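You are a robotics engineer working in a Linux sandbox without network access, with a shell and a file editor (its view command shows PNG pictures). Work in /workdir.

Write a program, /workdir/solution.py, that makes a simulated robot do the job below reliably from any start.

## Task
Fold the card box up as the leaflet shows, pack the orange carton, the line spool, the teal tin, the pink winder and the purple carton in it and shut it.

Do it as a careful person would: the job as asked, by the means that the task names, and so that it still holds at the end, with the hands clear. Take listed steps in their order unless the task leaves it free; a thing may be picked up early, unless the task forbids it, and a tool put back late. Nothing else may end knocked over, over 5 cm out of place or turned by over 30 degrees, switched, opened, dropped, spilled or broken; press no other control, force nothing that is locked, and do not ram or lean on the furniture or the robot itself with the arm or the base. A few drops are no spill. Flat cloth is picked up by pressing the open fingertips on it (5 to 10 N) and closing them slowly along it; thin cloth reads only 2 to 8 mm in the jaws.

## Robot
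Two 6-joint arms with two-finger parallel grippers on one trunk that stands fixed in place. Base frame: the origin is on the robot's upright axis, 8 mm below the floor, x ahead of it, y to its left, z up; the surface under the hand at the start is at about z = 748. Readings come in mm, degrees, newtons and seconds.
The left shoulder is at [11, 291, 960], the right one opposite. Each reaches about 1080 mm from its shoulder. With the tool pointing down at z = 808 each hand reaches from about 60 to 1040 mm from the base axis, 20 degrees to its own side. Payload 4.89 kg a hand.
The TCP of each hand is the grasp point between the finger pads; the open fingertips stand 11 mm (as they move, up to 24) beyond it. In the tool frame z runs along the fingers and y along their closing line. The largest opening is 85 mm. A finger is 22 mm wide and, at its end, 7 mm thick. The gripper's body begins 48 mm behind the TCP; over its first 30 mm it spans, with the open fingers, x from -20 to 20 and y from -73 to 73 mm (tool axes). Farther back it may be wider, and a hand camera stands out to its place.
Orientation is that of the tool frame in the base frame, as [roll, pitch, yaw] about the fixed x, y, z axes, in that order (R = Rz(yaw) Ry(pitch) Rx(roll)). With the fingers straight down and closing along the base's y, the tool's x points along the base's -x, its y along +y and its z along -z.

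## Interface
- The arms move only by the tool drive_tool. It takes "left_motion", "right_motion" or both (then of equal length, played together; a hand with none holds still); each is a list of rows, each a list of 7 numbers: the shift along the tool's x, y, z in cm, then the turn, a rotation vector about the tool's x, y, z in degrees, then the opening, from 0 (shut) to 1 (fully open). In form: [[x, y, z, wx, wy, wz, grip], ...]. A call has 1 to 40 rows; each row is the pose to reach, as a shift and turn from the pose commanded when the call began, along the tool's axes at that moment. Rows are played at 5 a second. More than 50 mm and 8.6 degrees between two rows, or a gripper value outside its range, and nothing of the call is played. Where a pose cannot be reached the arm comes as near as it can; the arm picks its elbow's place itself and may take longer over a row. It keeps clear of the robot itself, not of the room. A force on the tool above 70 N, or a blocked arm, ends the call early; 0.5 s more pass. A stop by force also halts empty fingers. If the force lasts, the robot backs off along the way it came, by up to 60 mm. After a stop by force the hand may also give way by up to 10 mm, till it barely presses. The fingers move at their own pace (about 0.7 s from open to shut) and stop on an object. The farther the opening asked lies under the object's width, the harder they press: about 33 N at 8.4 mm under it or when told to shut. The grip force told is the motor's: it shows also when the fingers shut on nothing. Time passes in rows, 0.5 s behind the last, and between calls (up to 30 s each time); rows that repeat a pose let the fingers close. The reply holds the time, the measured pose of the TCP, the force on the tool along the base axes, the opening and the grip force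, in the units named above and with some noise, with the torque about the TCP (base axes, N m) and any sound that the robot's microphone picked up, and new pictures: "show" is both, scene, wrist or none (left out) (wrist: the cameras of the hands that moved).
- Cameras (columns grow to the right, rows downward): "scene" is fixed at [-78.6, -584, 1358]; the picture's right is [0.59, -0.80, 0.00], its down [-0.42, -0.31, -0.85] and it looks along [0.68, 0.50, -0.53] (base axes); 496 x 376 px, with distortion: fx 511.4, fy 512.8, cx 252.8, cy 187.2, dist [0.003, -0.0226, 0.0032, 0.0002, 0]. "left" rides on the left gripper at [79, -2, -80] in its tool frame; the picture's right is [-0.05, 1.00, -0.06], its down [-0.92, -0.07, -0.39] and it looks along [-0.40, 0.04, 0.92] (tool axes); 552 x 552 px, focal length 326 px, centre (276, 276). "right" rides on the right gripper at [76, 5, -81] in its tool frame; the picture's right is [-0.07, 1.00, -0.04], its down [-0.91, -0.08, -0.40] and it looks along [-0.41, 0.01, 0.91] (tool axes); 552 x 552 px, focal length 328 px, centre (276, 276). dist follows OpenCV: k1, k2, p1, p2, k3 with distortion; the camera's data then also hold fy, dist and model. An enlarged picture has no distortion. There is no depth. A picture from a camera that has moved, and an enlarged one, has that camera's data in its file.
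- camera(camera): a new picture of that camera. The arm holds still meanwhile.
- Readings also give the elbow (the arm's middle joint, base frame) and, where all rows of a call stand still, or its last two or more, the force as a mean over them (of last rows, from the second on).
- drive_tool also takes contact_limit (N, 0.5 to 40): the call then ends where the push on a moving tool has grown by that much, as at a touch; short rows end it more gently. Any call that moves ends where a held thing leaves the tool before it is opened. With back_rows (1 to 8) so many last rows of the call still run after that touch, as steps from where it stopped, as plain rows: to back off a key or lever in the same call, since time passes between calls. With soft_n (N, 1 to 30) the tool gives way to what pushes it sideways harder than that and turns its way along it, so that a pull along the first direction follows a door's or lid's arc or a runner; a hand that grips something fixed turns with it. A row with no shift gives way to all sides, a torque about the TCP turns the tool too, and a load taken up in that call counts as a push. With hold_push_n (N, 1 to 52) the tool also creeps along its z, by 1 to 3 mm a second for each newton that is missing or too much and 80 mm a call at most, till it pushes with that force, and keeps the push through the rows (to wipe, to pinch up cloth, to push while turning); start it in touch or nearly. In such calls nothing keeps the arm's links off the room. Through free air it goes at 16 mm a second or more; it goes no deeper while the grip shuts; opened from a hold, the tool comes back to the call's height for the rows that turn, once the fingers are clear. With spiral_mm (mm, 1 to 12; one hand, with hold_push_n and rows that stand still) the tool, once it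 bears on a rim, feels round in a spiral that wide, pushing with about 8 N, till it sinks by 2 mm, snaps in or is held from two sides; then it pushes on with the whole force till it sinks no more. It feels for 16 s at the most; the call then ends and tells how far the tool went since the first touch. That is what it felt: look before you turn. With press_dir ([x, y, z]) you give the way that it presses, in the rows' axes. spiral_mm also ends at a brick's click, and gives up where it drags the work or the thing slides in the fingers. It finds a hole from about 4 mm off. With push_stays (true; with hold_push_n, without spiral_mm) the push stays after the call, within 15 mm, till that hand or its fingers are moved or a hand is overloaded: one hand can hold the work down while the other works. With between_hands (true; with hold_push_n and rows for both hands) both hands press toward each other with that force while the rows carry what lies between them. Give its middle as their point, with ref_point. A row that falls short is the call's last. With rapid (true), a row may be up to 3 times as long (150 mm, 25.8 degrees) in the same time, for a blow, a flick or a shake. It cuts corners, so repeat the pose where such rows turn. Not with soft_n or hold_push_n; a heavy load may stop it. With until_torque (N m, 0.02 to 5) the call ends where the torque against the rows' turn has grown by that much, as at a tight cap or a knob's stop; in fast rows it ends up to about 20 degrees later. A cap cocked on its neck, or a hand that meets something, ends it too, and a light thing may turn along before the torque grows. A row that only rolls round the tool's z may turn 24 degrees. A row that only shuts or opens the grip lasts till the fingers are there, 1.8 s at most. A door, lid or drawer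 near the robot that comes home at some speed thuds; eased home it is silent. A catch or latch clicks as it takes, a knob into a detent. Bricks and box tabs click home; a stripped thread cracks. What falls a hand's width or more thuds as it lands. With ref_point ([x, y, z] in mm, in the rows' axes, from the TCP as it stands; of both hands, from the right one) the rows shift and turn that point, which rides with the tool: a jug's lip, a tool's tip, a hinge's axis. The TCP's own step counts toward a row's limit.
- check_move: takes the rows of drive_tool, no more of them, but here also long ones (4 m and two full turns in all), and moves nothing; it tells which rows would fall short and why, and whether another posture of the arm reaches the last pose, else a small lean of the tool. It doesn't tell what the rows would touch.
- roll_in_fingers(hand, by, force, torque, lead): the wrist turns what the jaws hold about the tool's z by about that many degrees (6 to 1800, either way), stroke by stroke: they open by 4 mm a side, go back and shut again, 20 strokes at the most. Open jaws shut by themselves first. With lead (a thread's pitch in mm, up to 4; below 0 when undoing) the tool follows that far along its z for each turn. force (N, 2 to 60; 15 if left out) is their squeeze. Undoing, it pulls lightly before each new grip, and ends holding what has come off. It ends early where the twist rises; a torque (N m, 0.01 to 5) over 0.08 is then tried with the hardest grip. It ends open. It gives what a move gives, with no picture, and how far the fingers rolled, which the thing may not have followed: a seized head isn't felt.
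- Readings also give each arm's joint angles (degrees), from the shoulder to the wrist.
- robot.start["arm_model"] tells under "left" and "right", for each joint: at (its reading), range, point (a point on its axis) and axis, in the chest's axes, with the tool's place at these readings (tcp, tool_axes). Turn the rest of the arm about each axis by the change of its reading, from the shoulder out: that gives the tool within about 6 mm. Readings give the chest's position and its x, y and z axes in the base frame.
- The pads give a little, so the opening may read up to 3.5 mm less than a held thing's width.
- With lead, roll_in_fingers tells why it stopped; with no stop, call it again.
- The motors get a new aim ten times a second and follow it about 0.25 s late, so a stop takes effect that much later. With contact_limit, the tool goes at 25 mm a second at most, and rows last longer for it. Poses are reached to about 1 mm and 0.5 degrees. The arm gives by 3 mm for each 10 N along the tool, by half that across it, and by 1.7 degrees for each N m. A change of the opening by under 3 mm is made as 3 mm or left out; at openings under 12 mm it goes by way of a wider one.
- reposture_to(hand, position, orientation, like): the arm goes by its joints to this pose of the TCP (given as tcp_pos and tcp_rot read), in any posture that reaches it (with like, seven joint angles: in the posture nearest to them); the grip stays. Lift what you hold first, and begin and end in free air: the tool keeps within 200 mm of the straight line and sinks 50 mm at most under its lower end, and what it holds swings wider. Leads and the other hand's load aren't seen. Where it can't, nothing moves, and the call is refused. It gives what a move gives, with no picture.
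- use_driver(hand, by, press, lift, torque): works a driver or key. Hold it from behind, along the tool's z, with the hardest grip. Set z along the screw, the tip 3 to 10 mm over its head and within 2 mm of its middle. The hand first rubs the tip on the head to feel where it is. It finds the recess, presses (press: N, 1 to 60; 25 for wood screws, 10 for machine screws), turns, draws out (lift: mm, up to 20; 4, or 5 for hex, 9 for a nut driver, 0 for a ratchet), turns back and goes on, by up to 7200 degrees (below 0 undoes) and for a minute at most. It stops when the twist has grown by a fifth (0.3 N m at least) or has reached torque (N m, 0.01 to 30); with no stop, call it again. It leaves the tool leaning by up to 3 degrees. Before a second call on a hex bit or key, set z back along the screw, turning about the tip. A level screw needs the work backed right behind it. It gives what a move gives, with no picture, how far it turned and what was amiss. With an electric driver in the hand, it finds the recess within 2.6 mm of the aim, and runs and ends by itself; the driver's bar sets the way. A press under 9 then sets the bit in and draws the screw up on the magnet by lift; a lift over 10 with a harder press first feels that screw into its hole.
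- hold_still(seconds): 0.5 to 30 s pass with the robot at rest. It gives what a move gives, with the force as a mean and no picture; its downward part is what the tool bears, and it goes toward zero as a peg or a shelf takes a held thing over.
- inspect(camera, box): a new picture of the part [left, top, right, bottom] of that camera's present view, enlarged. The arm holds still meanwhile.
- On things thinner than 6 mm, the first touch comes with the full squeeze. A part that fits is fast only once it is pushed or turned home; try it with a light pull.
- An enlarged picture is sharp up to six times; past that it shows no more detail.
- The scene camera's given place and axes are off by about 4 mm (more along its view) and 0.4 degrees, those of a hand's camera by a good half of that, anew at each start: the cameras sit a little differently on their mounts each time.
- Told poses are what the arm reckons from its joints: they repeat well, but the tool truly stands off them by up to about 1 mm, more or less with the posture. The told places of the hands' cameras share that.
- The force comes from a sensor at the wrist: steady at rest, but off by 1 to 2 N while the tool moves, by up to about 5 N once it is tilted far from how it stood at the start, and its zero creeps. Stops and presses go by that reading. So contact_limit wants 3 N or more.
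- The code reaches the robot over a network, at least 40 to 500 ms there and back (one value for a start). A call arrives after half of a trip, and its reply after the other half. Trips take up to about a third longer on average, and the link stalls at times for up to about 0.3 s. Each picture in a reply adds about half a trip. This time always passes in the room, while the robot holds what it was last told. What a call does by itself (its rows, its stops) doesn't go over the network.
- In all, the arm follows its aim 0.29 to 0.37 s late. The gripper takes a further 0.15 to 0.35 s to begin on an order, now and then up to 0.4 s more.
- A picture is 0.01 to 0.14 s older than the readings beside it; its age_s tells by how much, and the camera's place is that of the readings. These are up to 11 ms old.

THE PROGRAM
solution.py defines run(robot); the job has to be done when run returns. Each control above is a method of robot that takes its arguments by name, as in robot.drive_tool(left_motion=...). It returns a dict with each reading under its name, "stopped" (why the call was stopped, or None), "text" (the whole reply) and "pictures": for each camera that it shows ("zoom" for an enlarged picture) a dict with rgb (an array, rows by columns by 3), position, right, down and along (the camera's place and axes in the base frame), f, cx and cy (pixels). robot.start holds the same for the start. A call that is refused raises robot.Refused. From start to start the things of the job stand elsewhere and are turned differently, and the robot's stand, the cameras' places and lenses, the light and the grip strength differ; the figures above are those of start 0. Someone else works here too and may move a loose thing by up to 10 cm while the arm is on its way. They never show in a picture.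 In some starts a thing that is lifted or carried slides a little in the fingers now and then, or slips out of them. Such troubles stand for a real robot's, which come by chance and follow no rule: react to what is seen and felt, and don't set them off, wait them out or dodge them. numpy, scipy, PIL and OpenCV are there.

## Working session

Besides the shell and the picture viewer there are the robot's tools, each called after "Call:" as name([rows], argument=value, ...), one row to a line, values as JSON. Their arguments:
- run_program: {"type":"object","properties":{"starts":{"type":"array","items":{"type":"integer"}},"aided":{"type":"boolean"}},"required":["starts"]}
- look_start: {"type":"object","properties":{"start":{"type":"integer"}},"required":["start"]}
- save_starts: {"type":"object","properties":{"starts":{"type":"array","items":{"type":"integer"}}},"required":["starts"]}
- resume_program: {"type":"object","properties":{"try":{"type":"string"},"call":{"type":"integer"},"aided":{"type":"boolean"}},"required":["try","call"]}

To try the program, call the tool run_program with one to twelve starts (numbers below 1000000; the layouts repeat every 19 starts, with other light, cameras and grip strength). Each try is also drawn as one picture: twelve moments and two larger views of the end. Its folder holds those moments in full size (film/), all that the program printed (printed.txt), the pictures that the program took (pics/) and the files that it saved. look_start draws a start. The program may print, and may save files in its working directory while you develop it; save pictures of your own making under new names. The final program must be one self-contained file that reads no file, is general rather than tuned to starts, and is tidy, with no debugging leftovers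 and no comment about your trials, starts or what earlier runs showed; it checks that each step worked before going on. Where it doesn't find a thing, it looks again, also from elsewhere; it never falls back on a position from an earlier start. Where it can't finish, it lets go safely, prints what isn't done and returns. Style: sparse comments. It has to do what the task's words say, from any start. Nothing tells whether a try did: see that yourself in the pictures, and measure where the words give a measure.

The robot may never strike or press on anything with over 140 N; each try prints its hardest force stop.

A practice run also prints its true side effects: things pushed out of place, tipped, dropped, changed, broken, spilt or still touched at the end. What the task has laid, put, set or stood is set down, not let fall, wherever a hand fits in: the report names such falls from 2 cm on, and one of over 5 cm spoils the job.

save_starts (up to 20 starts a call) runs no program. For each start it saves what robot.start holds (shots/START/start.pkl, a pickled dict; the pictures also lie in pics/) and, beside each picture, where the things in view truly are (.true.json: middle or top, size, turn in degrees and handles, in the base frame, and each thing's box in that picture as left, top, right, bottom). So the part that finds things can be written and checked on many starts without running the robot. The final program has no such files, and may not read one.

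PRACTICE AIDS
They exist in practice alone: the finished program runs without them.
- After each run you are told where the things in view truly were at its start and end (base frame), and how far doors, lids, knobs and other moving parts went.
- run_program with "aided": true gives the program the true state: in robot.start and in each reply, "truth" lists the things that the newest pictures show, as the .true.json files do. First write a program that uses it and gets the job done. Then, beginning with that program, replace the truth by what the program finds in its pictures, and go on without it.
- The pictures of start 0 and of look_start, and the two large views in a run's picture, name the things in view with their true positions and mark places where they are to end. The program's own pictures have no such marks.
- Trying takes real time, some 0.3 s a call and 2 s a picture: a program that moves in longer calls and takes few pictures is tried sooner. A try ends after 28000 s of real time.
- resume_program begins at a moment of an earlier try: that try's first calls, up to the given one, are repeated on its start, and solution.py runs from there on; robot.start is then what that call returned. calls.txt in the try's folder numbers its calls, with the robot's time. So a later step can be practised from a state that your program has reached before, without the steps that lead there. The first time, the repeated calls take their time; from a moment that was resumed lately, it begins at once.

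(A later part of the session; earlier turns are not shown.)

```bash
cd /workdir && cat things.py
```

```text
SIZES = {"orange carton": (92, 26, 20), "line spool": (50, 50, 18), "teal tin": (42, 42, 20),
         "pink winder": (70, 20, 19), "purple carton": (46, 34, 20)}
ORANGE, SPOOL, TIN, WINDER, PURPLE = SIZES
LINE = "line on the spool"
SHAPES = {**SIZES, LINE: (45, 45, 12)}
HUES = {ORANGE: (20, 17), WINDER: (330, 23), PURPLE: (270, 33), TIN: (180, 35)}
LABELS = {ORANGE: (80.5, 18.2), SPOOL: (33.3, 33.3), TIN: (28.3, 28.3), PURPLE: (40.5, 23.8)}
CARRY_HEIGHT = 47
Grip = namedtuple("Grip", "hand R across opening height room")


def solid(name, scale):
    """Points that span a thing, about its middle."""
    length, width, _ = size = SHAPES[name]
    rim = [(cos(a), sin(a)) for a in range(0, 360, 15)] if length == width else product((1, -1), (1, -1))
    return np.array([(x, y, z) for x, y in rim for z in (1, -1)]) * size * scale / 2


class Thing:
    """A thing that lies flat: the middle of its foot, the bearing of its length, its size against the usual one."""

    def __init__(self, name, foot, yaw, scale, doubt=0.0):
        self.name, self.foot, self.yaw, self.scale, self.doubt = name, foot, yaw, scale, doubt
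        self.length, self.width, self.height = vec(*SIZES[name]) * scale
        self.round, self.waist = name in (SPOOL, TIN), 7
        self.radius = self.width / 2 if self.round else np.hypot(self.length, self.width) / 2

    def at(self, foot, yaw):
        return Thing(self.name, vec(*foot), yaw, self.scale)

    def holds(self):
        """The ways to take it: the camera's bearing, the width between the fingers, and a drawback."""
        turns = range(0, 360, 15) if self.round else (90, 270) if self.name == PURPLE else (0, 180)
        return [(self.yaw + turn, self.length if self.name == PURPLE else self.width, 0) for turn in turns]

    def gap(self, points):
        """The distance of points from the thing's outline."""
        q = abs(Frame(self.foot, self.yaw).local(points)[..., :2])
        if self.round:
            return norm(q, axis=-1) - self.radius
        q = q - vec(self.length, self.width) / 2
        return norm(np.maximum(q, 0), axis=-1) + np.minimum(q.max(-1), 0)


class Askew(Thing):
    """A thing in any posture."""

    def __init__(self, name, middle, axes, scale, doubt):
        self.axes, self.points = axes, solid(name, scale) @ axes.T
        depth = self.points[:, 2].max()
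        super().__init__(name, middle - depth * Z, bearing_of(axes[:, 0]), scale, doubt)
        self.middle, self.waist = middle, max(depth - 10, 7)

    def holds(self):
        lines = [rz(bearing_of(self.axes[:, 2]) + a) @ X for a in range(0, 180, 15)] if self.round else self.axes.T
        holds = []
        for line, turn in product(lines, (90, 270)):
            across, on_faces = np.ptp(self.points @ rz(bearing_of(line))[:, 0]), abs(line @ self.axes[:, 2])
            slant = min(on_faces, np.sqrt(abs(1 - on_faces ** 2))) if self.round else abs(line[2])
            if across < 77 and slant < 0.75:
                holds.append((bearing_of(line) + turn, across, 30 * slant + 10 * on_faces))
        return holds


def finger_spots(camera, opening):
    """Where the fingers stand around the grasp point, seen from above."""
    spots = [(x, s * (opening / 2 + y), 0) for x, y, s in product((-11, 0, 11), (0, 6, 12), (1, -1))]
    return spots @ rz(camera).T


def has_hue(name, hue):
    return abs(wrap(hue - HUES[name][0])) < HUES[name][1]


def blobs(mask, solidity=0.0):
    contours, tree = cv2.findContours(np.uint8(mask), cv2.RETR_CCOMP, cv2.CHAIN_APPROX_SIMPLE)
    for k, contour in enumerate(contours):
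        if tree[0, k, 3] < 0 and len(contour) > 3:
            hull = cv2.convexHull(contour)[:, 0]
            if 100 < cv2.contourArea(hull) < 40000 and cv2.contourArea(contour) >= solidity * cv2.contourArea(hull):
                spread = hull[:, None] + 0.4 * np.array([(1, 0), (0, 1), (-1, 0), (0, -1)])
                yield cv2.convexHull(np.float32(spread.reshape(-1, 2)))[:, 0]


def rectangle(points):
    centre, (a, b), yaw = cv2.minAreaRect(np.float32(points[:, :2]))
    return centre, max(a, b), min(a, b), yaw + 90 * (b > a)


def greenness(view):
    return np.float32(np.log(cv2.blur(view.rgb, (5, 5)) + 4.0) @ [-0.5, 1, -0.5])


def outlines(view, name, z, solidity=0.0):
    """The outlines of the patches that have a thing's colour, by several standards of strictness."""
    hue, saturation, value = cv2.split(cv2.cvtColor(np.float32(view.rgb), cv2.COLOR_RGB2HSV))
    if name in (SPOOL, LINE):
        green = greenness(view)
        green -= np.percentile(green, 75)
        flange, line = (green < -0.055) & (cv2.blur(saturation, (3, 3)) < 0.4), (green > 0.08) & (saturation < 0.55)
        value /= np.median(value[green > np.percentile(green, 60)])
        if name == SPOOL:
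            masks = [line | flange & (value < most) for most in (0.55, 0.65, 0.75, 0.9, 1.2, 9)]
        else:
            masks = [(green > least) & (saturation < 0.55) & (value > 0.8) for least in (0.02, 0.045, 0.08)]
        masks = [cv2.morphologyEx(np.uint8(mask), cv2.MORPH_OPEN, np.ones((5, 5), np.uint8)) for mask in masks]
    else:
        masks = [np.uint8(has_hue(name, hue) & (saturation > least + 0.07 * (name == TIN)) & (saturation * value > 18))
                 for least in (0.22, 0.35, 0.5)]
    bridge = int(7 * view.f / max(view.eye[2] - z, 100)) * 2 + 1 if name == WINDER else 5 if name in HUES else 9
    for mask in masks:
        yield from blobs(cv2.morphologyEx(mask, cv2.MORPH_CLOSE, np.ones((bridge, bridge), np.uint8)), solidity)


def by_colour(view, z):
    """Things told by their coloured outline."""
    for name in (ORANGE, WINDER, PURPLE):
        length, width, height = SIZES[name]
        for hull in outlines(view, name, z):
            top, bottom = view.ground(hull, z + height), view.ground(hull, z)
            area, foot = cv2.intersectConvexConvex(np.float32(top[:, :2]), np.float32(bottom[:, :2]))
            if area > 0.5 * length * width and view.sees(top).all():
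                centre, a, b, yaw = rectangle(foot[:, 0])
                doubt = norm([(a / length - 1) / 0.25, (b - width * a / length) / 7, (1 - area / (a * b)) / 0.3])
                yield Thing(name, vec(*centre, z), yaw, a / length, doubt)


def by_label(view, z):
    """Things told by their white label and the colour of the rim around it."""
    rgb = np.float32(view.rgb)
    turn = np.arange(0, 360, 10)
    circle = np.c_[cos(turn), sin(turn), 0 * turn]
    square = circle / abs(circle).max(1, keepdims=True)
    for level in range(60, 255, 8):
        for hull, (name, (length, width)) in product(blobs(view.grey > level), LABELS.items()):
            edge = view.ground(hull, z + SIZES[name][2])
            centre, a, b, yaw = rectangle(edge)
            scale = (a + b) / (length + width)
            fill = cv2.contourArea(np.float32(edge[:, :2])) / (a * b) / (np.pi / 4 if length == width else 1)
            doubt = norm([(scale - 1) / 0.25, (b - width * scale) / 4, (fill - 1) / 0.17])
            if doubt > 1 or not view.sees(edge).all():
                continue
            sizes = np.array([vec(a, b, 0) / 4, vec(a, b, 0) / 2 - 2.2, vec(a, b, 0) / 2 + 2.2])
            rings = Frame([*centre, edge[0, 2]], yaw).point(sizes[:, None] * (circle if length == width else square))
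            core, inside, around = view.sample(rgb, rings)
            label, rim = np.percentile(inside, 70, axis=0) + 1, np.median(around, axis=0) + 1
            contrast = label.min() - rim.min()
            hue, saturation, value = cv2.cvtColor(np.float32([[rim / label]]), cv2.COLOR_RGB2HSV)[0, 0]
            fits = saturation < 0.23 and value < 0.75 if name == SPOOL else saturation > 0.13 and has_hue(name, hue)
            even = label.min() > 0.88 * np.percentile(core.min(1), 70) and (around.min(1) < level).mean() > 0.9
            if fits and even and contrast > 0.15 * label.min():
                yield Thing(name, vec(*centre, z), yaw, scale, np.hypot(doubt, (level - rim.min()) / contrast * 2 - 1))


def find_things(views, z):
    sightings = [(thing.doubt + norm(thing.foot - view.eye) / 300, thing)
                 for view in views for thing in (*by_colour(view, z), *by_label(view, z)) if thing.doubt < 1]
    found = {}
    for _, thing in sorted(sightings, key=lambda sighting: sighting[0]):
        if thing.name not in found and all(other.gap(thing.foot) > 0 for other in found.values()):
            found[thing.name] = thing
    return found


def lying_flat(views, name, z):
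    """The thing, if views from several sides agree that it lies flat at this height."""
    sightings = [thing for view in views for thing in find_things([view], z).values() if thing.name == name]
    feet = [thing.foot for thing in sightings]
    if len(feet) > 1 and norm(np.ptp(feet, axis=0)) < 3.5:
        return sightings[0].at(np.mean(feet, axis=0), sightings[0].yaw)


def patches(view, name, z):
    """The places and outlines of the patches that could be a thing in some posture."""
    _, width, height = size = SHAPES[name]
    for hull in outlines(view, name, z, 0.6 if name == LINE else 0.8):
        edge = view.ground(hull, z + 20)
        centre, a, b, _ = rectangle(edge)
        fits = 0.8 * width < a < 1.35 * norm(size) and 0.6 * height < b < 1.4 * np.hypot(width, height)
        if fits and view.sees(edge).all():
            yield vec(*centre, z + 20), hull


def fit_solid(views, name, near, scale):
    """A thing's posture from its outline in several views; None if they do not show it near this point."""
    z, rays = near[2] - 20, np.array([(cos(a), sin(a)) for a in range(0, 360, 10)]).T
    extents = [[(hull @ rays).max(0) for place, hull in patches(view, name, z) if norm(place - near) < 45]
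               for view in views]
    seen = [(view, np.median(extent, axis=0)) for view, extent in zip(views, extents) if extent]
    if len(seen) < 2:
        return None
    points = solid(name, scale)

    def shown(view, middle, axes):
        toward = (view.eye - middle) @ axes * (1, 1, 0)
        behind = np.minimum(points @ toward, 0) / (toward @ toward + 1) * (name == LINE)
        return (view.project((points - np.outer(behind, toward)) @ axes.T + middle) @ rays).max(0)

    def residuals(x):
        axes = rot(x[3:], 1)
        sunk = max(z - x[2] + (points @ axes[2]).max(), 0)
        return np.concatenate([[20 * sunk], *(shown(view, x[:3], axes) - extent for view, extent in seen)])

    starts = Rot.from_euler("xyz", list(product((-60, 0, 60), (-50, 0, 50), (0, 60, 120))), degrees=True)
    fit = min((least_squares(residuals, np.r_[near, turn], loss="soft_l1", max_nfev=30)
               for turn in starts.as_rotvec(degrees=True)), key=lambda fit: fit.cost)
    doubt = np.mean(abs(fit.fun)) / 3
    return Askew(SPOOL if name == LINE else name, fit.x[:3], rot(fit.x[3:], 1), scale, doubt) if doubt < 1 else None


def table_map(views, box, things):
    """Points around the flat blank, and how far each lies from anything but bare table, the blank and the things."""
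    points = grid(box.point(BLANK_MIDDLE), 520, 520, 5)
    around = abs(norm(points - box.point(BLANK_MIDDLE), axis=2) - 200) < 30
    votes, blank = 0, False
    for view in views:
        seen = view.sees(points)
        card = view.sample(silhouette(view, box, {}), points) * seen > 0
        if card.any() and (seen & around).any():
            green = view.sample(greenness(view), points)
            green -= np.median(green[card])
            usual = np.median(green[seen & around])
            votes = votes + seen * np.where((green > max(0.035, usual / 2)) & (green < usual + 0.12), 1, -1)
            blank = blank | card
    free = (votes > 0) | (cv2.dilate(np.uint8(blank), np.ones((7, 7), np.uint8)) > 0)
    for thing in things:
        free |= thing.gap(points) < 22
    free = cv2.medianBlur(np.uint8(free), 5)
    _, islands, stats, _ = cv2.connectedComponentsWithStats(1 - free)
    free[stats[islands, cv2.CC_STAT_AREA] < 60] = 1
    return points, 5 * cv2.distanceTransform(np.pad(free, 1), cv2.DIST_L2, 5)[1:-1, 1:-1]
```

```bash
cd /workdir && sed -n 1,430p job.py
```

```text
class Bench(Arms):
    """Keeps track of the box and the things on the table, and moves them about."""

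    def __init__(self, robot):
        super().__init__(robot)
        self.box, self.folds, self.things = None, {}, {}
        self.centre = vec(620, np.mean([self.pose(h)[0][1] for h in HANDS]), self.table)
        self.middle, self.sweep = BLANK_MIDDLE, 228
        self.spots = self.room = None
        self.sight = None, None
        self.lost, self.scales, self.placed, self.held = {}, {}, set(), None
        self.postures, self.slides, self.tipped, self.focus = [], [0], False, 30
        self.tries = 0

    def rest(self, *hands, aside=280, height=170):
        goals = {h: tip(self.centre + vec(-40, aside * SIGN[h], height), tool(110 * SIGN[h])) for h in hands}
        goals = {h: drawn_in(h, goal) for h, goal in goals.items() if norm(goal[0] - self.cmd[h][0]) > 20}
        if goals:
            self.travel(goals)

    def overview(self, ahead, aside, height, camera):
        """Look with both hands, one on either side of the working place."""
        views = self.look({h: tip(self.centre + vec(ahead, aside * s, height), tool(camera * s), 85)
                           for h, s in SIGN.items()})
        self.note(views)
        return views

    def look_down(self, h, point, height, shifts=((0, 0),)):
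        """Look with one hand from straight above a point, or shifted from there along the tool's axes."""
        self.rest(OTHER[h])
        axes = [tool(camera * SIGN[h], -15) for camera in np.roll((130, 170, 210, 250, 90), -self.tries)]
        poses = [(point + height * Z - R @ vec(78, 0, -80), R, 85) for R in axes]
        p, R, width = min(poses, key=lambda pose: max(stretch(h, pose), 790))
        return [self.look({h: (p + R[:, :2] @ shift * (1, 1, 0), R, width)})[0] for shift in shifts]

    def inside(self, thing):
        return "inner" in self.folds and all(abs(self.box.local(thing.foot)[:2]) < (90, 57))

    def note(self, views):
        """Remember where these views show things, on the table or on the box's floor."""
        seen = {name: thing for name, thing in find_things(views, self.table).items() if not self.inside(thing)}
        if "back" in self.folds:
            seen.update({name: thing for name, thing in find_things(views, self.table + CARD).items()
                         if self.inside(thing)})
        self.things.update(seen)
        for name, thing in seen.items():
            self.scales.setdefault(name, thing.scale)

    def find_blank(self):
        """Find the blank, feel the table's height, and learn from the blank how the cameras sit."""
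        self.centre[1] += (0, 120, -240, 120)[self.tries % 4]
        for _ in range(3):
            views = self.overview(0, 170, 390, 90)
            self.box, _ = refine(views, search(views, self.centre, [{}]), {})
            before, self.centre = self.centre, self.box.point(BLANK_MIDDLE)
            if norm(self.centre - before) < 120:
                break
        pairs = [views] + [self.overview(*how) for how in ((0, 310, 390, 90), (40, 120, 250, 40), (-60, 120, 250, 180))]
        expect(max(likeness([v], *refine([v], self.box, {})) for v in pairs[-1]) > 0.25, "the blank is not to be seen")
        heights = {h: self.feel_floor(h) + self.offset[h][2] for h in HANDS}
        self.headroom = 90
        self.table = self.centre[2] = self.box.o[2] = np.mean(list(heights.values()))
        for h, views in zip(HANDS, zip(*pairs)):
            self.offset[h][2] = heights[h] - self.table
            self.box, _ = refine(views, self.box, {}, calibrate=True)
            expect(likeness(views, self.box, {}) > 0.75, "the views of the blank disagree")
            self.mount[h] = views[0].mount
        self.sync(HANDS)
        views = sum(pairs, [])
        self.note(views)
        self.spots, self.room = table_map(views, self.box, self.things.values())
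        near, far = np.sort([norm((self.spots - BASES[h])[..., :2], axis=2) for h in HANDS], axis=0)
        merit = (np.minimum(self.room, 215) - 0.1 * norm(self.spots - self.centre, axis=2)
                 - 0.3 * np.maximum(far - 820, 0) - 0.3 * np.maximum(540 - near, 0))
        self.centre = self.spots.reshape(-1, 3)[merit.argmax()].copy()

    def feel_floor(self, h):
        R = tool(120 * SIGN[h])
        self.rest(OTHER[h])
        self.travel({h: tip(self.box.point([0, 10, 40]), R)})
        expect(self.move(h, tip(self.box.point([0, 10, -35]), R), step=2, contact_limit=5), "no table was felt")
        return self.fingertip(h)[2] - CARD

    def fit_box(self, view, frame):
        """Take over the box's place, and the posture of its back wall and lid, if a view bears them out."""
        if self.postures:
            fits = [refine([view], Frame(frame.point(slide * Y), frame.yaw), {**self.folds, **posture}, free=posture)
                    for posture, slide in product(self.postures, self.slides)]
            frame, folds = max(fits, key=lambda fit: likeness([view], *fit))
            found = likeness([view], frame, folds) > 0.4
        else:
            flat = [name for name, (R, _) in placements(frame, self.folds).items() if R[2, 2] > 0.99]
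            frame, folds = refine([view], frame, self.folds, flat)
            found = likeness([view], frame, folds, LID) > 0.6
        if found:
            self.box, self.folds = frame, folds
        return found

    def locate(self, h):
        """Look at the box where it should be, and look for it if it is not there."""
        if self.sight[0] is self.last:
            return self.sight[1]
        if self.tipped:
            self.lay_down(h)
        frame = self.box
        for _ in range(2):
            view, = self.look_down(h, frame.point([0, self.focus, 0]), 310)
            if self.fit_box(view, frame):
                self.note([view])
                self.sight = self.last, view
                return view
            shapes = [{**self.folds, **posture} for posture in self.postures or [{}]]
            frame = search([view, *self.overview(0, 170, 390, 90)], self.box.point(BLANK_MIDDLE), shapes)
        raise Missed("the box is not to be seen")

    def lay_down(self, h):
        """Rock the box from its lid back onto its floor."""
        R = tool(180)
        self.rest(OTHER[h])
        self.travel({h: self.box.tip([-20, 36, 60], R)})
        self.move(h, self.box.tip([-20, 34, CARD], R), step=5, contact_limit=5)
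        self.tipped = False

    def pinch(self, h, point, R):
        """Take a wall of the box by its faces, coming along the fingers."""
        self.travel({h: self.box.tip(point - 45 * R[:, 2], R, 30)})
        self.lower(h, self.box.tip(point, R, 30))
        self.move(h, self.box.tip(point, R), wait=4)
        expect(0.8 < self.width(h) < 6, "the wall is not in the fingers")

    def let_go(self, h):
        p, R, _ = self.cmd[h]
        self.move(h, (p, R, 30), wait=3)
        self.move(h, (p - 45 * R[:, 2], R, 30), step=20)

    def turn_box(self, h, yaw):
        """Slide the box by a side wall to the working place, turned to this bearing; give a view of it there."""
        for _ in range(6):
            view = self.locate(h)
            if self.clear_space():
                continue
            start, turn = self.box.point(self.middle), wrap(yaw - self.box.yaw)
            if abs(turn) < 10 and norm(start - self.centre) < 25:
                return view
            frames = [Frame(start + (self.centre - start) * t - rz(self.box.yaw + turn * t) @ self.middle,
                            self.box.yaw + turn * t) for t in np.linspace(0, 1, int(abs(turn) / 7) + 2)]
            ways = []
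            for h, s, camera in product(HANDS, (1, -1), (90, -90)):
                grip = vec(91.5 * s, 15, 27), tool(camera)
                poses = [frame.tip(grip[0] + 1.5 * Z, grip[1]) for frame in frames]
                count = ([reaches(h, pose) for pose in poses] + [False]).index(False)
                if self.folds.get(("side", s)) and count > 1:
                    ways.append((count - max(stretch(h, p) for p in poses[:count]) / 1000, h, grip, poses[:count]))
            expect(ways, "no hand reaches the box's wall")
            _, h, grip, poses = max(ways, key=lambda way: way[0])
            self.rest(OTHER[h])
            self.pinch(h, *grip)
            self.move(h, *poses, step=15)
            self.things = {name: thing for name, thing in self.things.items() if not self.inside(thing)}
            self.box = frames[len(poses) - 1]
            self.let_go(h)
        raise Missed("the box does not come into place")

    def lane(self, points):
        """The nearest points on the way from the box's middle to the working place."""
        start = self.box.point(self.middle)
        way = self.centre - start
        return start + np.clip((points - start) @ way / (way @ way + 1), 0, 1)[..., None] * way

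    def clear_space(self):
        """Set aside the things that lie where the box has to turn; tell whether there were any."""
        names = [name for name, thing in self.things.items()
                 if not self.inside(thing) and thing.gap(self.lane(thing.foot)) < self.sweep]
        for name in names:
            self.attempt(self.set_aside, name)
        return bool(names)

    def set_aside(self, name):
        thing, grip = self.approach(name)
        spot = self.free_spot(thing, grip.hand, self.sweep + 8)
        self.grasp(thing, grip)
        self.carry(grip, *self.detour(thing.foot, spot), spot)
        self.set_down(grip, thing.at(spot, thing.yaw))

    def free_spot(self, thing, h, margin):
        """The nearest place on the bare table that leaves this margin around the box's middle."""
        span = norm((self.spots - BASES[h])[..., :2], axis=2)
        lacks = [margin + thing.radius - norm(self.spots - self.lane(self.spots), axis=2),
                 max(thing.radius + 25, 65) - self.room, 380 - span, span - 840,
                 *(thing.radius + 32 - other.gap(self.spots) for other in self.others(thing))]
        cost = norm(self.spots - thing.foot, axis=2) + 30 * np.maximum(lacks, 0).sum(0)
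        return self.spots.reshape(-1, 3)[cost.argmin()]

    def glances(self, h, place):
        """Views for a search: first from above where a thing was last, then from all around."""
        yield self.look_down(h, place, 310)
        for stand in (0, 170, 390, 90), (0, 330, 330, 90), (-90, 230, 300, 170), (40, 230, 300, 45), (0, 480, 330, 100):
            yield self.overview(*stand)

    def nearer_hand(self, point):
        return min(HANDS, key=lambda h: norm(point - BASES[h]))

    def seek(self, name):
        """Find a thing in whatever posture, and measure that from three sides."""
        last = vec(*self.lost.get(name, self.box.o)[:2], self.table)
        parts, tried = (LINE, SPOOL) if name == SPOOL else (name,), []
        for views in self.glances(self.nearer_hand(last), last):
            places = [thing.foot + 20 * Z for thing in find_things(views, self.table).values() if thing.name == name]
            for part in parts:
                places += sorted((place for view in views for place, _ in patches(view, part, self.table)),
                                 key=lambda place: norm(place - last))
            for place in places:
                on_table = self.room[norm(self.spots - place, axis=2) < 35].any()
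                if on_table and all(norm(place - other) > 30 for other in tried):
                    tried.append(place)
                    close = self.look_down(self.nearer_hand(place), place, 235, ((-25, 80), (70, 0), (-25, -80)))
                    thing = lying_flat(close, name, self.table + CARD / 2)
                    for part in parts:
                        thing = thing or fit_solid(close, part, place, self.scales.get(name, 1))
                    thing = thing or find_things(close, self.table).get(name)
                    if thing:
                        return thing
        raise Missed(f"the {name} is not to be seen")

    def recover(self, name):
        """Find a thing again; if it leans or stands on edge, lay it flat on the table."""
        for _ in range(4):
            found = self.seek(name)
            thing = self.things[name] = found.at(vec(*found.foot[:2], self.table), found.yaw)
            thing.foot[2] += CARD * self.inside(thing)
            if isinstance(found, Askew):
                if abs(found.axes[2, 2]) < 0.7:
                    thing.width, thing.height = thing.height, thing.width
                if thing.height > 29 or found.middle[2] > thing.foot[2] + thing.height / 2 + 6.5:
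                    self.lay_flat(found)
                    continue
            self.lost.pop(name, None)
            return thing
        raise Missed(f"the {name} does not lie flat")

    def where(self, name):
        return self.recover(name) if name in self.lost or name not in self.things else self.things[name]

    def lay_flat(self, thing):
        grip = self.hover(thing)
        h, R = grip.hand, grip.R
        spot = self.free_spot(thing, h, self.sweep + 8)
        face = thing.axes[:, 2] @ R
        lean = np.clip(wrap(np.degrees(np.arctan2(face[0], face[2])), 180), -38, 38) * (abs(face[1]) < 0.7)
        level = min((tool(camera * SIGN[h], lean) for camera in range(80, 250, 20)),
                    key=lambda R: abs(stretch(h, tip(spot, R)) - 450))
        depth = (thing.points @ R @ level[2]).max()
        self.grasp(thing, grip)
        self.carry(grip, *self.detour(thing.foot, spot), spot)
        self.carry(grip._replace(R=level), spot)
        self.set_down(grip._replace(R=level, height=depth - 12), thing.at(spot, thing.yaw))
        self.lost[thing.name] = spot

    def others(self, thing):
        return [other for other in self.things.values() if other.name != thing.name]

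    def detour(self, start, end):
        """Points that lead a carried thing around the raised lid."""
        a, b = self.box.local([start, end])
        if not self.postures or max(a[1], b[1]) < 60:
            return []
        side = np.copysign(1, max(a[0], b[0], key=abs))
        return self.box.point([(side * max(side * p[0], 175), min(p[1], 260), 0) for p in (a, b)])

    def plan_grip(self, thing):
        """The grip that leaves the fingers most room; it leans only where no upright hand reaches."""
        best = -np.inf, None
        for h, (camera, across, drawback), play, lean in product(HANDS, thing.holds(), (10, 7, 4), (0, 10, 20, 30)):
            toward = np.cross(Z, BASES[h] - thing.foot)
            R, opening = rot(toward / norm(toward), lean) @ tool(camera), min(across + 2 * play, 85)
            height = max(thing.waist, 2 + abs(R[2, :2]) @ (11, opening / 2 + 7))
            if reaches(h, tip(thing.foot + height * Z, R, opening)):
                room = self.room_at(thing.foot + height * Z + finger_spots(camera, opening), thing, self.inside(thing))
                strain = (abs(wrap(camera - 150 * SIGN[h])) + SIGN[h] * (self.centre - thing.foot)[1]) / 60
                merit = 3 * room + play / 2 - strain - lean - height - drawback
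                best = max(best, (merit, Grip(h, R, across, opening, height, room)), key=lambda way: way[0])
        expect(best[1], f"no hand reaches the {thing.name}")
        return best[1]

    def room_at(self, points, thing, inside):
        """How clear sets of points are of the box's walls and the other things, up to what is enough."""
        x, y, z = np.moveaxis(self.box.local(points), -1, 0)
        if inside:
            walls = np.minimum.reduce([90 - abs(x), 52 + y, np.clip(46 - abs(x), 54 - y, 66 - y)])
        else:
            walls = np.maximum(abs(x) - 94, abs(y) - 61)
        gaps = [np.maximum(other.gap(points), z - 25) for other in self.others(thing)]
        return np.minimum(np.min([np.maximum(walls, z - 41), *gaps], axis=(0, -1)), 4)

    def hover(self, thing):
        grip = self.plan_grip(thing)
        self.rest(OTHER[grip.hand])
        self.look({grip.hand: tip(thing.foot + (grip.height + 68) * Z, grip.R, 85)})
        return grip

    def approach(self, name):
        """Bring a hand over a thing and look at it from there; look around if it is gone."""
        for _ in range(5):
            if name in self.lost or name not in self.things:
                thing = self.recover(name)
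                return thing, self.hover(thing)
            h = self.hover(self.things[name]).hand
            before = self.things.pop(name).foot
            self.note([self.view(h)])
            thing = self.things.get(name)
            if not thing:
                self.lost[name] = before
            elif norm(thing.foot - before) < 40:
                grip, self.scales[name] = self.plan_grip(thing), thing.scale
                return thing, grip if grip.hand == h else self.hover(thing)
        raise Missed(f"the {name} does not stay in one place")

    def grasp(self, thing, grip):
        """Close on a thing no harder than it takes, and lift it."""
        h, R, point = grip.hand, grip.R, thing.foot + grip.height * Z
        self.lost[thing.name] = thing.foot
        self.move(h, tip(point + 58 * Z, R, grip.opening), tip(point + 38 * Z, R, grip.opening), step=20)
        self.lower(h, tip(point, R, grip.opening))
        for squeeze in range(3, 16, 4):
            self.move(h, tip(point, R, grip.across - squeeze), wait=3)
            if self.last[h + "_finger_force"] > 14:
                break
        self.held = thing.name, h
        self.carry(grip, thing.foot)

    def carry(self, grip, *spots, **options):
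        h, z = grip.hand, self.table + CARRY_HEIGHT + grip.height
        self.move(h, *[tip([x, y, z], grip.R, self.cmd[h][2]) for x, y, _ in spots], step=25, wait=1, **options)
        expect(self.last[h + "_finger_force"] > 6, "nothing is in the fingers")
        self.sync([h])

    def set_down(self, grip, thing):
        """Lower the held thing into place and let go. If it bears too high, its posture counts as unknown."""
        h, R, point = grip.hand, grip.R, thing.foot + grip.height * Z
        self.move(h, tip(point + 38 * Z, R, self.cmd[h][2]), step=12)
        self.move(h, tip(point - 3 * Z, R, self.cmd[h][2]), step=3, contact_limit=5)
        self.things[thing.name], self.lost[thing.name], self.held = thing, thing.foot, None
        if self.fingertip(h)[2] < point[2] + 5:
            del self.lost[thing.name]
        self.move(h, tip(self.fingertip(h), R, self.width(h) + 6), wait=3)
        self.move(h, tip(point + 53 * Z, R, self.cmd[h][2]), step=12)

    def retreat(self):
        """Set down and let go of whatever is held or pressed, and raise the hands."""
        if self.held:
            self.lost[self.held[0]], self.held = self.fingertip(self.held[1]), None
        for h, _ in product(sorted(HANDS, key=lambda h: self.force(h)[2]), range(3)):
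            if self.fingertip(h)[2] < self.table + 135:
                try:
                    self.sync([h])
                    p, R, width = self.cmd[h]
                    if self.width(h) > 14 and self.last[h + "_finger_force"] > 10 > self.force(h)[2]:
                        self.move(h, (p - (self.fingertip(h)[2] - self.table) * Z, R, width), step=3, contact_limit=5)
                    p, width = self.pose(h)[0], self.width(h) + 8
                    self.move(h, (p, R, width), wait=3)
                    self.move(h, drawn_in(h, (vec(*p[:2], self.table + 190), R, width)), step=12)
                except (Missed, self.robot.Refused):
                    continue

    def attempt(self, step, *args):
        for self.tries in range(6):
            try:
                return step(*args)
            except (Missed, self.robot.Refused) as trouble:
                complaint, self.sight = str(trouble), (None, None)
                print(f"Setback: {complaint}.")
                self.retreat()
        raise Missed(complaint)


class Crease:
    """A panel that lies on the table: a point on its crease, the bearing away from that, and its depth."""

    def __init__(self, box, point, bearing, depth):
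        self.box, self.point, self.bearing, self.depth = box, vec(*point, 0), bearing, depth
        self.out = vec(cos(bearing), sin(bearing), 0)

    def at(self, r, z, lean=0):
        """The pose with the shut fingertips' leading edge r outside the crease and z over the table."""
        R = tool(self.bearing, lean)
        return self.box.tip(self.point + r * self.out + z * Z + 11 * R[:, 0], R)

    def rub(self, angle, push, drag):
        """Press on the panel's cut edge and drag it upward, by aiming as far past it as the arm gives."""
        drag *= min(1, angle / 15)
        return self.at(self.depth * cos(angle) - 0.4 * (push * cos(angle) + drag * sin(angle)),
                       self.depth * sin(angle) + 0.33 * (drag * cos(angle) - push * sin(angle)), 0.13 * push)

    def face(self, angle, r, lean):
        """Bear on the panel's outer face."""
        return self.at(r * cos(angle) + 1.5 * sin(angle), 1.5 + r * sin(angle) - 1.5 * cos(angle), lean)

    def scoop(self, angle, r, lean, under):
        """Let the panel's edge rest on the side of the leaning fingers."""
        z = max(r * sin(angle) - under * cos(lean), 22 * sin(lean))
        return self.at(r * cos(angle) - under * sin(lean), z, lean)


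class Job(Bench):
    """The leaflet's steps. Card springs back by about half, so free folds are made far past square."""

    def hold(self, h, spot, camera, lean=20, width=30):
        """Hold the card down on the table with parted fingertips."""
        self.travel({h: self.box.tip([*spot, 50], tool(camera, lean), width)})
        self.press(h, spot, camera, lean, width)

    def press(self, h, spot, camera, lean=20, width=30):
        R, z = tool(camera, lean), CARD + 11 * sin(lean)
        self.lower(h, self.box.tip([*spot, z + 7], R, width))
        self.move(h, self.box.tip([*spot, z - 19.5], R, width), step=5)
        expect(self.force(h)[2] > 20, "the card is not held down")

    def hold_lid(self, h):
        """Hold the lid flat; if it was raised, that tips the tray up."""
        s = SIGN[h]
        arc = [self.box.tip(HINGE + rot(X, a) @ vec(35 * s, 115, 0) + vec(0, -22, 5), tool(90 - 90 * s, 20), 30)
               for a in np.linspace(self.folds.get("back", 0) + 14, 7, 7)]
        self.travel({h: arc[0]})
        self.tipped = True
        self.move(h, *arc, step=10)
        self.press(h, (35 * s, 152), 90 - 90 * s)

    def prise(self, h, panel, angle, push, drag):
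```

```bash
cd /workdir && sed -n 430,830p job.py
```

```text
    def prise(self, h, panel, angle, push, drag):
        """Start a fold by lifting the panel's edge off the table, unless it is off already."""
        d = panel.depth
        self.travel({h: panel.at(d + 8, 50)})
        for push in push * vec(1, 1.25, 1.5):
            self.move(h, panel.at(d + 8, 6), step=20)
            idle = self.force(h)
            self.move(h, panel.at(d + 7, 0), panel.at(d + 3, 0), panel.rub(0, push, drag), step=3)
            flat = (self.force(h) - idle) @ panel.box.R @ panel.out > 5
            if flat:
                panel.point += panel.out * ((panel.box.local(self.fingertip(h)) - panel.point) @ panel.out - 11 - d)
            self.move(h, *[panel.rub(a, push, drag) for a in range(0, angle + 1, 5)], step=4)
            lifted = norm(self.force(h) - idle) > 4
            self.move(h, panel.at(d + 8, d * sin(angle) + 4), step=12)
            if lifted or not flat:
                return
        raise Missed("the panel's edge does not come off the table")

    def overfold(self, h, panel, seconds, lean):
        d = panel.depth
        self.prise(h, panel, 60, 19, 4.2)
        self.move(h, panel.at(d + 8, 20, 15), panel.at(d + 4, 7, 15),
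                  *[panel.face(a, 0.73 * d, np.interp(a, (120, 165), (15, lean))) for a in np.linspace(15, 167.5, 19)],
                  step=8)
        self.pause(seconds)
        self.move(h, *[panel.face(a, 0.73 * d, lean) for a in np.linspace(151, 70, 6)], panel.at(28, 58), step=15)

    def hands_at(self, s):
        """The hand that folds a side; the other one holds the floor down."""
        h = LEFT if s * sin(self.box.yaw) > 0 else RIGHT
        sign = -SIGN[h]
        away = sign * np.clip(sign * wrap(self.box.yaw + 90 + 90 * s), 55, 150)
        self.rest(h)
        self.hold(OTHER[h], (-35 * s, 0), away - self.box.yaw)
        return h

    def square_up(self, h):
        return self.turn_box(h, 90 * np.sign(sin(self.box.yaw)))

    def raise_side(self):
        raised = [s for s in (1, -1) if self.folds.get(("side", s))]
        if raised:
            self.square_up(RIGHT)
        else:
            self.locate(RIGHT)
            if self.clear_space():
                self.locate(RIGHT)
        s = -raised[0] if raised else 1 if cos(self.box.yaw) < 0 else -1
        h = self.hands_at(s)
        self.overfold(h, Crease(self.box, (91.5 * s, 0), 90 - 90 * s, 38), 8, 15)
        self.release(OTHER[h])
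        side, *_ = self.measure(h, {("side", s): 93, ("back ear", s): -38, ("front ear", s): -38})
        if side < 86:
            self.folds["side", s] = 0
            raise Missed("the side does not stay up")

    def turn_ears(self, s):
        self.square_up(RIGHT)
        h = self.hands_at(s)
        R = tool(90 - 90 * s)
        for end in (1, -1):
            def bear(angle, z=6):
                along, normal = vec(-sin(angle), cos(angle), 0), vec(cos(angle), sin(angle), 0)
                half = max(abs(normal) @ (11, 6.5, 0), abs(normal) @ (7, 12.5, 0))
                return self.box.tip(vec(s, end, 1) * (vec(92.5, 56, z) + 31 * along + (half + 1.5) * normal), R)

            self.travel({h: bear(-62, 50)})
            self.move(h, bear(-62, 9), step=20)
            # The fingers rise on the way, to lift the ear over the slot in the floor.
            self.move(h, *[bear(a, np.interp(a, (55, 112, 160), (5, 16, 7))) for a in np.linspace(-48, 168, 16)],
                      step=12, wait=12)
            self.move(h, *[bear(a) for a in np.linspace(153, 75, 6)], bear(75, 55), step=25)
        self.right_side(h, s)
        self.release(OTHER[h])
        angles = self.measure(h, {("side", s): 90, ("back ear", s): 90, ("front ear", s): 90})
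        expect(min(angles) > 83, "an ear does not stay in")

    def right_side(self, h, s):
        side = Crease(self.box, (91.5 * s, 0), 90 - 90 * s, 38)
        self.move(h, side.at(25, 55), side.at(22, 26), step=40)
        self.move(h, side.at(0, 26), step=5)
        self.move(h, side.at(8, 26), side.at(16, 26), side.at(25, 60), step=20)

    def raise_front(self):
        self.turn_box(RIGHT, -10)
        self.rest(RIGHT)
        self.hold(LEFT, (0, 20), 90, 30, 50)
        self.headroom, self.clicked = 130, False
        edge = Crease(self.box, (0, -98), -90, 42.5)
        self.prise(RIGHT, edge, 50, 16, 5)
        wall = Crease(self.box, (0, edge.point[1] + 39), -90, 81.5)
        self.move(RIGHT, wall.at(90, 20, 10), wall.at(86, 4.5, 10), step=12)
        self.move(RIGHT, *[wall.scoop(7 + 28 * t, 78 - 3 * t, 10 + 25 * t, 6 + 6 * t) for t in np.linspace(0, 1, 8)],
                  *[wall.face(a, 70, 35) for a in range(40, 101, 10)], step=7)
        self.move(RIGHT, *[wall.at(1.5 * cos(a) - 35 * sin(a), 40.5 + 35 * cos(a) + 1.5 * sin(a), 35 - a / 5)
                           for a in range(30, 81, 10)], step=7)
        self.move(RIGHT, wall.at(-10, 75, 25), wall.at(55, 80, 25), step=20)
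        self.release(LEFT)
        self.folds.update(front=47, top=25)
        expect(likeness([self.locate(RIGHT)], self.box, {}, ["inner"]) < 0.4, "the front wall still lies flat")

    def tuck_front(self):
        """The right hand bends the wall's top over and keeps it so, while the left one tucks the inner wall in."""
        wall = Crease(self.box, (0, -59.8), -90, 81.5)
        self.travel({RIGHT: wall.at(75, 80, 33)})
        self.hold(LEFT, (0, 20), 90, 30, 50)

        def top(a, b):
            return wall.at(38.2 * cos(a) + 11 * cos(a + b) + 1.5 * sin(a + b),
                           1.5 + 38.2 * sin(a) + 11 * sin(a + b) - 1.5 * cos(a + b), 33)

        self.move(RIGHT, wall.at(55, 45, 33), *[top(a, 25) for a in range(40, 91, 10)], top(90, 40), top(90, 57),
                  step=8)
        self.move(RIGHT, self.box.tip([0, -58.1, 29.5], tool(-90, 33)), step=3)
        expect(self.force(RIGHT)[2] > 12, "the front wall does not stand")
        self.release(LEFT, 45)
        inner = Crease(self.box, (0, -59.8), 90, 37)

        def tuck(a, r, deeper=0.0):
            return inner.at(6.3 + r * sin(a) + 1.5 * cos(a) - deeper * cos(20),
                            39 + max(a - 82, 0) / 10 - r * cos(a) + 1.5 * sin(a) + deeper * sin(20), 20)

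        self.move(LEFT, inner.at(60, 80, 20), inner.at(24, 80, 20), step=20, wait=2)
        self.move(LEFT, *[tuck(a, 36.8, 6 + (a - 70) / 12) for a in range(130, 69, -10)], step=6)
        self.move(LEFT, *[tuck(a, 31) for a in range(60, 29, -10)], step=5)
        for y, z in (8, 14.5), (-2, 14.5), (-8, 14.5), (-14, 14.5), (-10, 7), (2, 12), (-16, 12), (-14, 4):
            if not self.clicked:
                self.move(LEFT, inner.at(y, z, 20), step=2)
        self.move(LEFT, inner.at(18, 12, 20), inner.at(40, 50, 20), step=5)
        self.rest(LEFT)
        self.release(RIGHT)

    def roll_front(self):
        if not self.clicked:
            self.turn_box(RIGHT, -10)
            self.tuck_front()
        expect(self.clicked, "the front wall's tabs do not click home")
        self.folds.update(dict.fromkeys(["front", "top", "inner", *product(("side", "front ear"), (1, -1))], 90))
        self.locate(RIGHT)
        self.travel({RIGHT: self.box.tip([0, -56.5, 55], tool(-90))})
        self.move(RIGHT, self.box.tip([0, -56.5, 31], tool(-90)), step=4, wait=5)
        expect(self.force(RIGHT)[2] > 12 and self.fingertip(RIGHT)[2] < self.table + 43, "the front wall is not rolled")
        self.middle, self.sweep = vec(0, 80, 0), 183
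        self.centre[0] -= np.clip(0.3 * (self.centre[0] - 650), -40, 40)

    def raise_back(self):
        """Crease the back wall by tipping the tray up over the lid, which is held flat."""
        def grip(angle):
            lean = np.interp(angle, (0, 70, 97), (-30, 40, 52))
            return HINGE + rot(X, -angle) @ vec(-91.5, -44, 11.5), tool(90, lean)

        self.turn_box(RIGHT, 45)
        tilt = 0.8 * self.folds.get("back", 0)
        self.rest(RIGHT)
        self.headroom, self.focus, self.postures = 170, 75, [{"back": a} for a in range(0, 50, 12)]
        self.hold_lid(LEFT)
        self.pinch(RIGHT, *grip(tilt))
        self.move(RIGHT, *[self.box.tip(*grip(a)) for a in np.linspace(tilt + 5, 97, 19)], wait=2)
        self.move(RIGHT, *[self.box.tip(*grip(a)) for a in np.linspace(90, 42, 8)])
        self.let_go(RIGHT)
        self.release(LEFT)
        self.locate(RIGHT)
        expect(self.folds["back"] > 26, "the back wall does not stay up")

    def fold_wing(self, h):
        s = SIGN[h]
        self.turn_box(RIGHT, 45)
        self.rest(h)
        self.hold_lid(OTHER[h])
        self.overfold(h, Crease(self.box, (87 * s, 158), 90 - 90 * s, 30), 3, 0)
        self.release(OTHER[h])
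        wing, = self.measure(RIGHT, {("wing", s): 91})
        expect(wing > 85, "the lid's wing does not stay in")
        self.folds["wing", s] = 91

    def fold_flap(self):
        """Take the flap by its faces and bend it over, with the lid bearing on the table."""
        def grip(back, slope):
            return HINGE + rot(X, back) @ vec(0, 146.3, 0) + rot(X, slope) @ (12 * Y), rot(X, slope - 90) @ tool(180)

        self.turn_box(RIGHT, 45)
        flap, = self.measure(RIGHT, {"flap": 0})
        back = self.folds["back"]
        self.rest(LEFT, aside=400, height=300)
        self.pinch(RIGHT, *grip(back, back + max(flap, 10)))
        way = [self.box.tip(*grip(*angles)) for angles in np.linspace((back, back + max(flap, 10)), (1.5, 80), 8)]
        self.tipped = True
        self.move(RIGHT, *way, *[self.box.tip(*grip(1.5, a)) for a in np.linspace(87, 130, 7)], wait=3)
        self.move(RIGHT, *[self.box.tip(*grip(*angles)) for angles in np.linspace((1.5, 95), (back, back + 64), 7)])
        self.let_go(RIGHT)
        self.tipped = False
        flap, = self.measure(RIGHT, {"flap": 64})
        expect(flap > 50, "the lid's flap does not stay in")
        self.focus, self.postures = 30, [{"back": self.folds["back"]}]

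    def measure(self, h, meant):
        """Look at the box and tell at what angles the panels stand that are meant to stand so."""
        self.folds.update(meant)
        view = self.locate(h)
        for name in meant:
            self.folds[name] = fold_angle(view, self.box, self.folds, name)
        return [self.folds[name] for name in meant]

    def breadth(self, name):
        return SIZES[name][1] * self.scales.get(name, 1)

    def span(self, name):
        """From where to where a packed thing reaches along the box."""
        thing = self.where(name)
        turn = thing.yaw - self.box.yaw
        half = thing.radius if thing.round else (abs(thing.length * cos(turn)) + abs(thing.width * sin(turn))) / 2
        return self.box.local(thing.foot)[0] + vec(-half, half)

    def slot(self, thing):
        """Where a thing goes: the long carton along the back, the others in a row before it."""
        half = thing.width / 2
        if thing.name == ORANGE:
            return thing.length / 2 - 79, 48 - half
        if thing.name == SPOOL:
            return half - 73, -12
        if thing.name == TIN:
            return self.span(SPOOL)[1] + 19 + half, -12
        if thing.name == WINDER:
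            return 73 - half, 2
        return (self.span(TIN)[1] + self.span(WINDER)[0]) / 2, -9

    def berth(self, thing, across):
        """A thing's slot, or the nearest place where it and the fingers fit: the spot and the camera's bearing."""
        slot, usual = vec(*self.slot(thing), CARD), 0 if thing.name in (ORANGE, PURPLE) else 90
        spots, ways = grid(slot, 140, 80, 2).reshape(-1, 3), []
        for camera in usual, 90 - usual:
            ring = solid(SPOOL, 0.04)[::2] * (1, 1, 0)
            body = ring if thing.round else ring / abs(ring).max(1, keepdims=True)
            body = body * (thing.length, thing.width, 0) / 2 @ rz(camera + 90 * (thing.name == PURPLE))
            points = spots[:, None] + np.r_[body, finger_spots(camera, across + 2)]
            room = np.minimum(self.room_at(self.box.point(points), thing, True), 51 - spots[:, 1] - body[:, 1].max())
            merit = np.minimum(room, 2) - norm(spots - slot, axis=1) / 100 - 0.3 * (camera != usual)
            ways.append((merit.max(), camera, spots[merit.argmax()]))
        _, camera, spot = max(ways, key=lambda way: way[0])
        return self.box.point(spot), camera

    def nudge(self, h, name, way, to):
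        """Push a packed thing along the box with shut fingers, till its near edge is there."""
        x, y = self.span(name)[int(way < 0)] - 16 * way, self.box.local(self.things[name].foot)[1]
        fingers, R = vec(x, y, 7) + finger_spots(90, 0), tool(-90)
        if (to - x) * way < 17 or self.room_at(self.box.point(fingers), self.things[name], True) < -3:
            return
        self.rest(OTHER[h])
        self.travel({h: self.box.tip([x, y, 45], R)})
        self.lower(h, self.box.tip([x, y, 7], R))
        self.move(h, self.box.tip([to - 12.5 * way, y, 7], R), step=4)
        self.move(h, self.box.tip([to - 15 * way, y, 7], R), self.box.tip([to - 15 * way, y, 50], R), step=15)
        self.things[name].foot += self.box.R[:, 0] * (to - x - 16 * way)
        self.locate(h)

    def make_room(self, h):
        """Push the row's things apart to leave a gap for the last one."""
        row = self.breadth(SPOOL) + self.breadth(TIN)
        for _ in range(4):
            left, right = self.span(TIN)[1], self.span(WINDER)[0]
            lack = self.breadth(PURPLE) + 8 - (right - left)
            if lack < 3:
                return
            if left > row - 78:
                self.nudge(h, TIN, -1, max(left - lack, row - 81))
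            else:
                self.nudge(h, WINDER, 1, min(right + lack, 83 - self.breadth(WINDER)))

    def pack(self, name):
        h = LEFT
        self.locate(h)
        for _ in range(3):
            thing = self.where(name)
            if self.inside(thing):
                off = abs(self.box.local(thing.foot)[:2] - self.slot(thing))
                straight = thing.round or abs(wrap(thing.yaw - self.box.yaw - 90 * (name != ORANGE), 180)) < 12
                if name in self.placed or straight and all(off < (8, 20)) or self.plan_grip(thing).room < 2:
                    break
            h = self.put_in(name)
        expect(self.inside(self.where(name)), f"the {name} is not in the box")
        if name == TIN:
            row = sum(map(self.breadth, (SPOOL, TIN)))
            self.nudge(h, TIN, -1, row - np.clip(row + self.breadth(PURPLE) + self.breadth(WINDER) - 64, 72, 81))

    def put_in(self, name):
        if name == PURPLE and not self.inside(self.where(name)):
            self.make_room(LEFT)
        thing, grip = self.approach(name)
        h = grip.hand
        spot, camera = self.berth(thing, grip.across)
        self.placed.discard(name)
        self.grasp(thing, grip)
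        grip = grip._replace(R=self.box.R @ tool(-90 if camera else 90 + 90 * SIGN[h]))
        self.carry(grip, *self.detour(thing.foot, spot), spot, show="wrist")
        below = self.fingertip(h) - grip.height * Z
        held = find_things([self.view(h)], below[2]).get(name)
        if held and norm(held.foot - below) < 25:
            spot -= grip.R[:, 0] * ((held.foot - below) @ grip.R[:, 0])
        self.set_down(grip, thing.at(spot, self.box.yaw + camera + 90 * (name == PURPLE)))
        self.placed.add(name)
        self.locate(h)
        return h

    def shut(self):
        contents = find_things([self.locate(LEFT)], self.table + CARD)
        if self.folds["back"] < 72 or len(contents) > 1:
            for name in SIZES:
                if name in self.things and not self.inside(self.things[name]):
                    self.attempt(self.pack, name)
            self.turn_box(LEFT, -10)
            self.postures = [dict(back=a, lid=b) for a, b in ((88, 92), (52, 53), (50, 28), (36, 25), (38, 0))]
            self.slides, self.headroom = [0, -14, -28, -42], 195
            self.tuck_lid()
        else:
            self.travel({LEFT: self.box.tip([0, 0, 75], tool(90, 30))})
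        self.rest(RIGHT)
        self.move(LEFT, *[self.box.tip([0, y, 70], tool(90, 30)) for y in (-2, -48)], step=15)
        self.move(LEFT, self.box.tip([0, -50, 45], tool(90, 30)), step=3)
        # Seen from behind, a lid that stands ajar hides the front wall.
        view, = self.look({LEFT: self.box.tip([0, 120, 175], tool(90, 27), 85)})
        expect(self.fit_box(view, self.box) and self.folds["back"] > 78
               and likeness([view], self.box, {**self.folds, "back": 87, "lid": 93}, ("front", "top")) > 0.5,
               "the lid does not stay shut")
        self.rest(*HANDS)

    def tuck_lid(self):
        """The left hand brings the lid over and holds its back edge, while the right one leads the flap in."""
        front, back = tool(-90, 33), tool(90, 30)
        at = self.box.tip

        def push(wall, lid, r, under=0):
            p = HINGE + rot(X, wall) @ (38 * Y) + rot(X, wall + lid) @ vec(0, r, -1.5)
            return at(p + 11 * back[:, 0] + under * back[:, 2], back)

        def guide(y, z):
            return Crease(self.box, (0, 0), -90, 0).at(1 - y, z, 10)

        def flap(lid, fold):
            a = 90 + lid + fold
            return guide(59 - 108.3 * sin(lid) + 16 * cos(a) + 1.5 * sin(a),
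                         39.5 + 108.3 * cos(lid) + 16 * sin(a) - 1.5 * cos(a))

        self.rest(RIGHT)
        self.travel({LEFT: at([0, 225, 50], back)})
        self.travel({RIGHT: at([0, -61, 52], front)})
        self.move(RIGHT, at([0, -58.5, 32], front), step=4)
        expect(self.force(RIGHT)[2] > 10, "the front wall is not held")
        self.move(LEFT, *[push(a, 0, 108, 14) for a in range(25, 56, 10)], *[push(a, 0, 94) for a in range(60, 91, 10)],
                  step=15)
        self.move(LEFT, *[push(90, a, 94 - a / 2) for a in np.linspace(7, 55, 8)], step=10)
        self.move(LEFT, *[push(90, a, 70) for a in (40, 20, 0, -20)], push(50, 20, 12), step=20)
        self.move(LEFT, *[push(a, 25, 12) for a in range(55, 91, 7)], push(90, 42, 11), push(90, 58, 11), step=6)
        self.move(LEFT, at([0, 57.3, 30.5], back), step=3)
        expect(self.force(LEFT)[2] > 10, "the lid is not held")
        self.move(RIGHT, at([0, -66, 50], front), guide(-80, 70), guide(-65, 125), guide(-27, 125), step=20)
        self.move(RIGHT, flap(52, 30), flap(56, 45), flap(59, 65), step=8)
        self.move(RIGHT, flap(62, 85), flap(66, 103), step=3)
        self.move(RIGHT, flap(75, 108), step=3)
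        self.move(RIGHT, guide(-46, 36), step=3)
        self.move(LEFT, at([0, 60, 52], back), at([0, 30, 70], back), at([0, 0, 68], back), step=15)
        self.move(LEFT, at([0, 0, 54], back), step=3)
        self.move(RIGHT, guide(-50, 45), guide(-60, 46), guide(-80, 60), step=4)
        idle = self.force(LEFT)[2]
        self.move(LEFT, at([0, -2, 47], back), step=2)
        expect(self.force(LEFT)[2] < idle + 6.5, "the flap does not go in")

    def steps(self):
        return [("find the blank", self.find_blank),
                ("raise the first side", self.raise_side),
                ("raise the second side", self.raise_side),
                ("turn two ears in", self.turn_ears, 1),
                ("turn the other ears in", self.turn_ears, -1),
                ("raise the front wall", self.raise_front),
                ("roll the front wall", self.roll_front),
                ("raise the back wall", self.raise_back),
                ("fold one wing of the lid in", self.fold_wing, RIGHT),
                ("fold the other wing in", self.fold_wing, LEFT),
                ("fold the lid's flap in", self.fold_flap),
                ("turn the box for packing", self.turn_box, LEFT, -90),
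                *[(f"pack the {name}", self.pack, name) for name in SIZES],
                ("shut the lid", self.shut)]


def run(robot):
    job = Job(robot)
    steps = job.steps()
    for done, (_, *step) in enumerate(steps):
        try:
            job.attempt(*step)
        except Exception as trouble:
            job.retreat()
            print(f"Stopped: {trouble}. Not done: {', '.join(name for name, *_ in steps[done:])}.")
            return
    print("The box is folded, packed and shut.")
```

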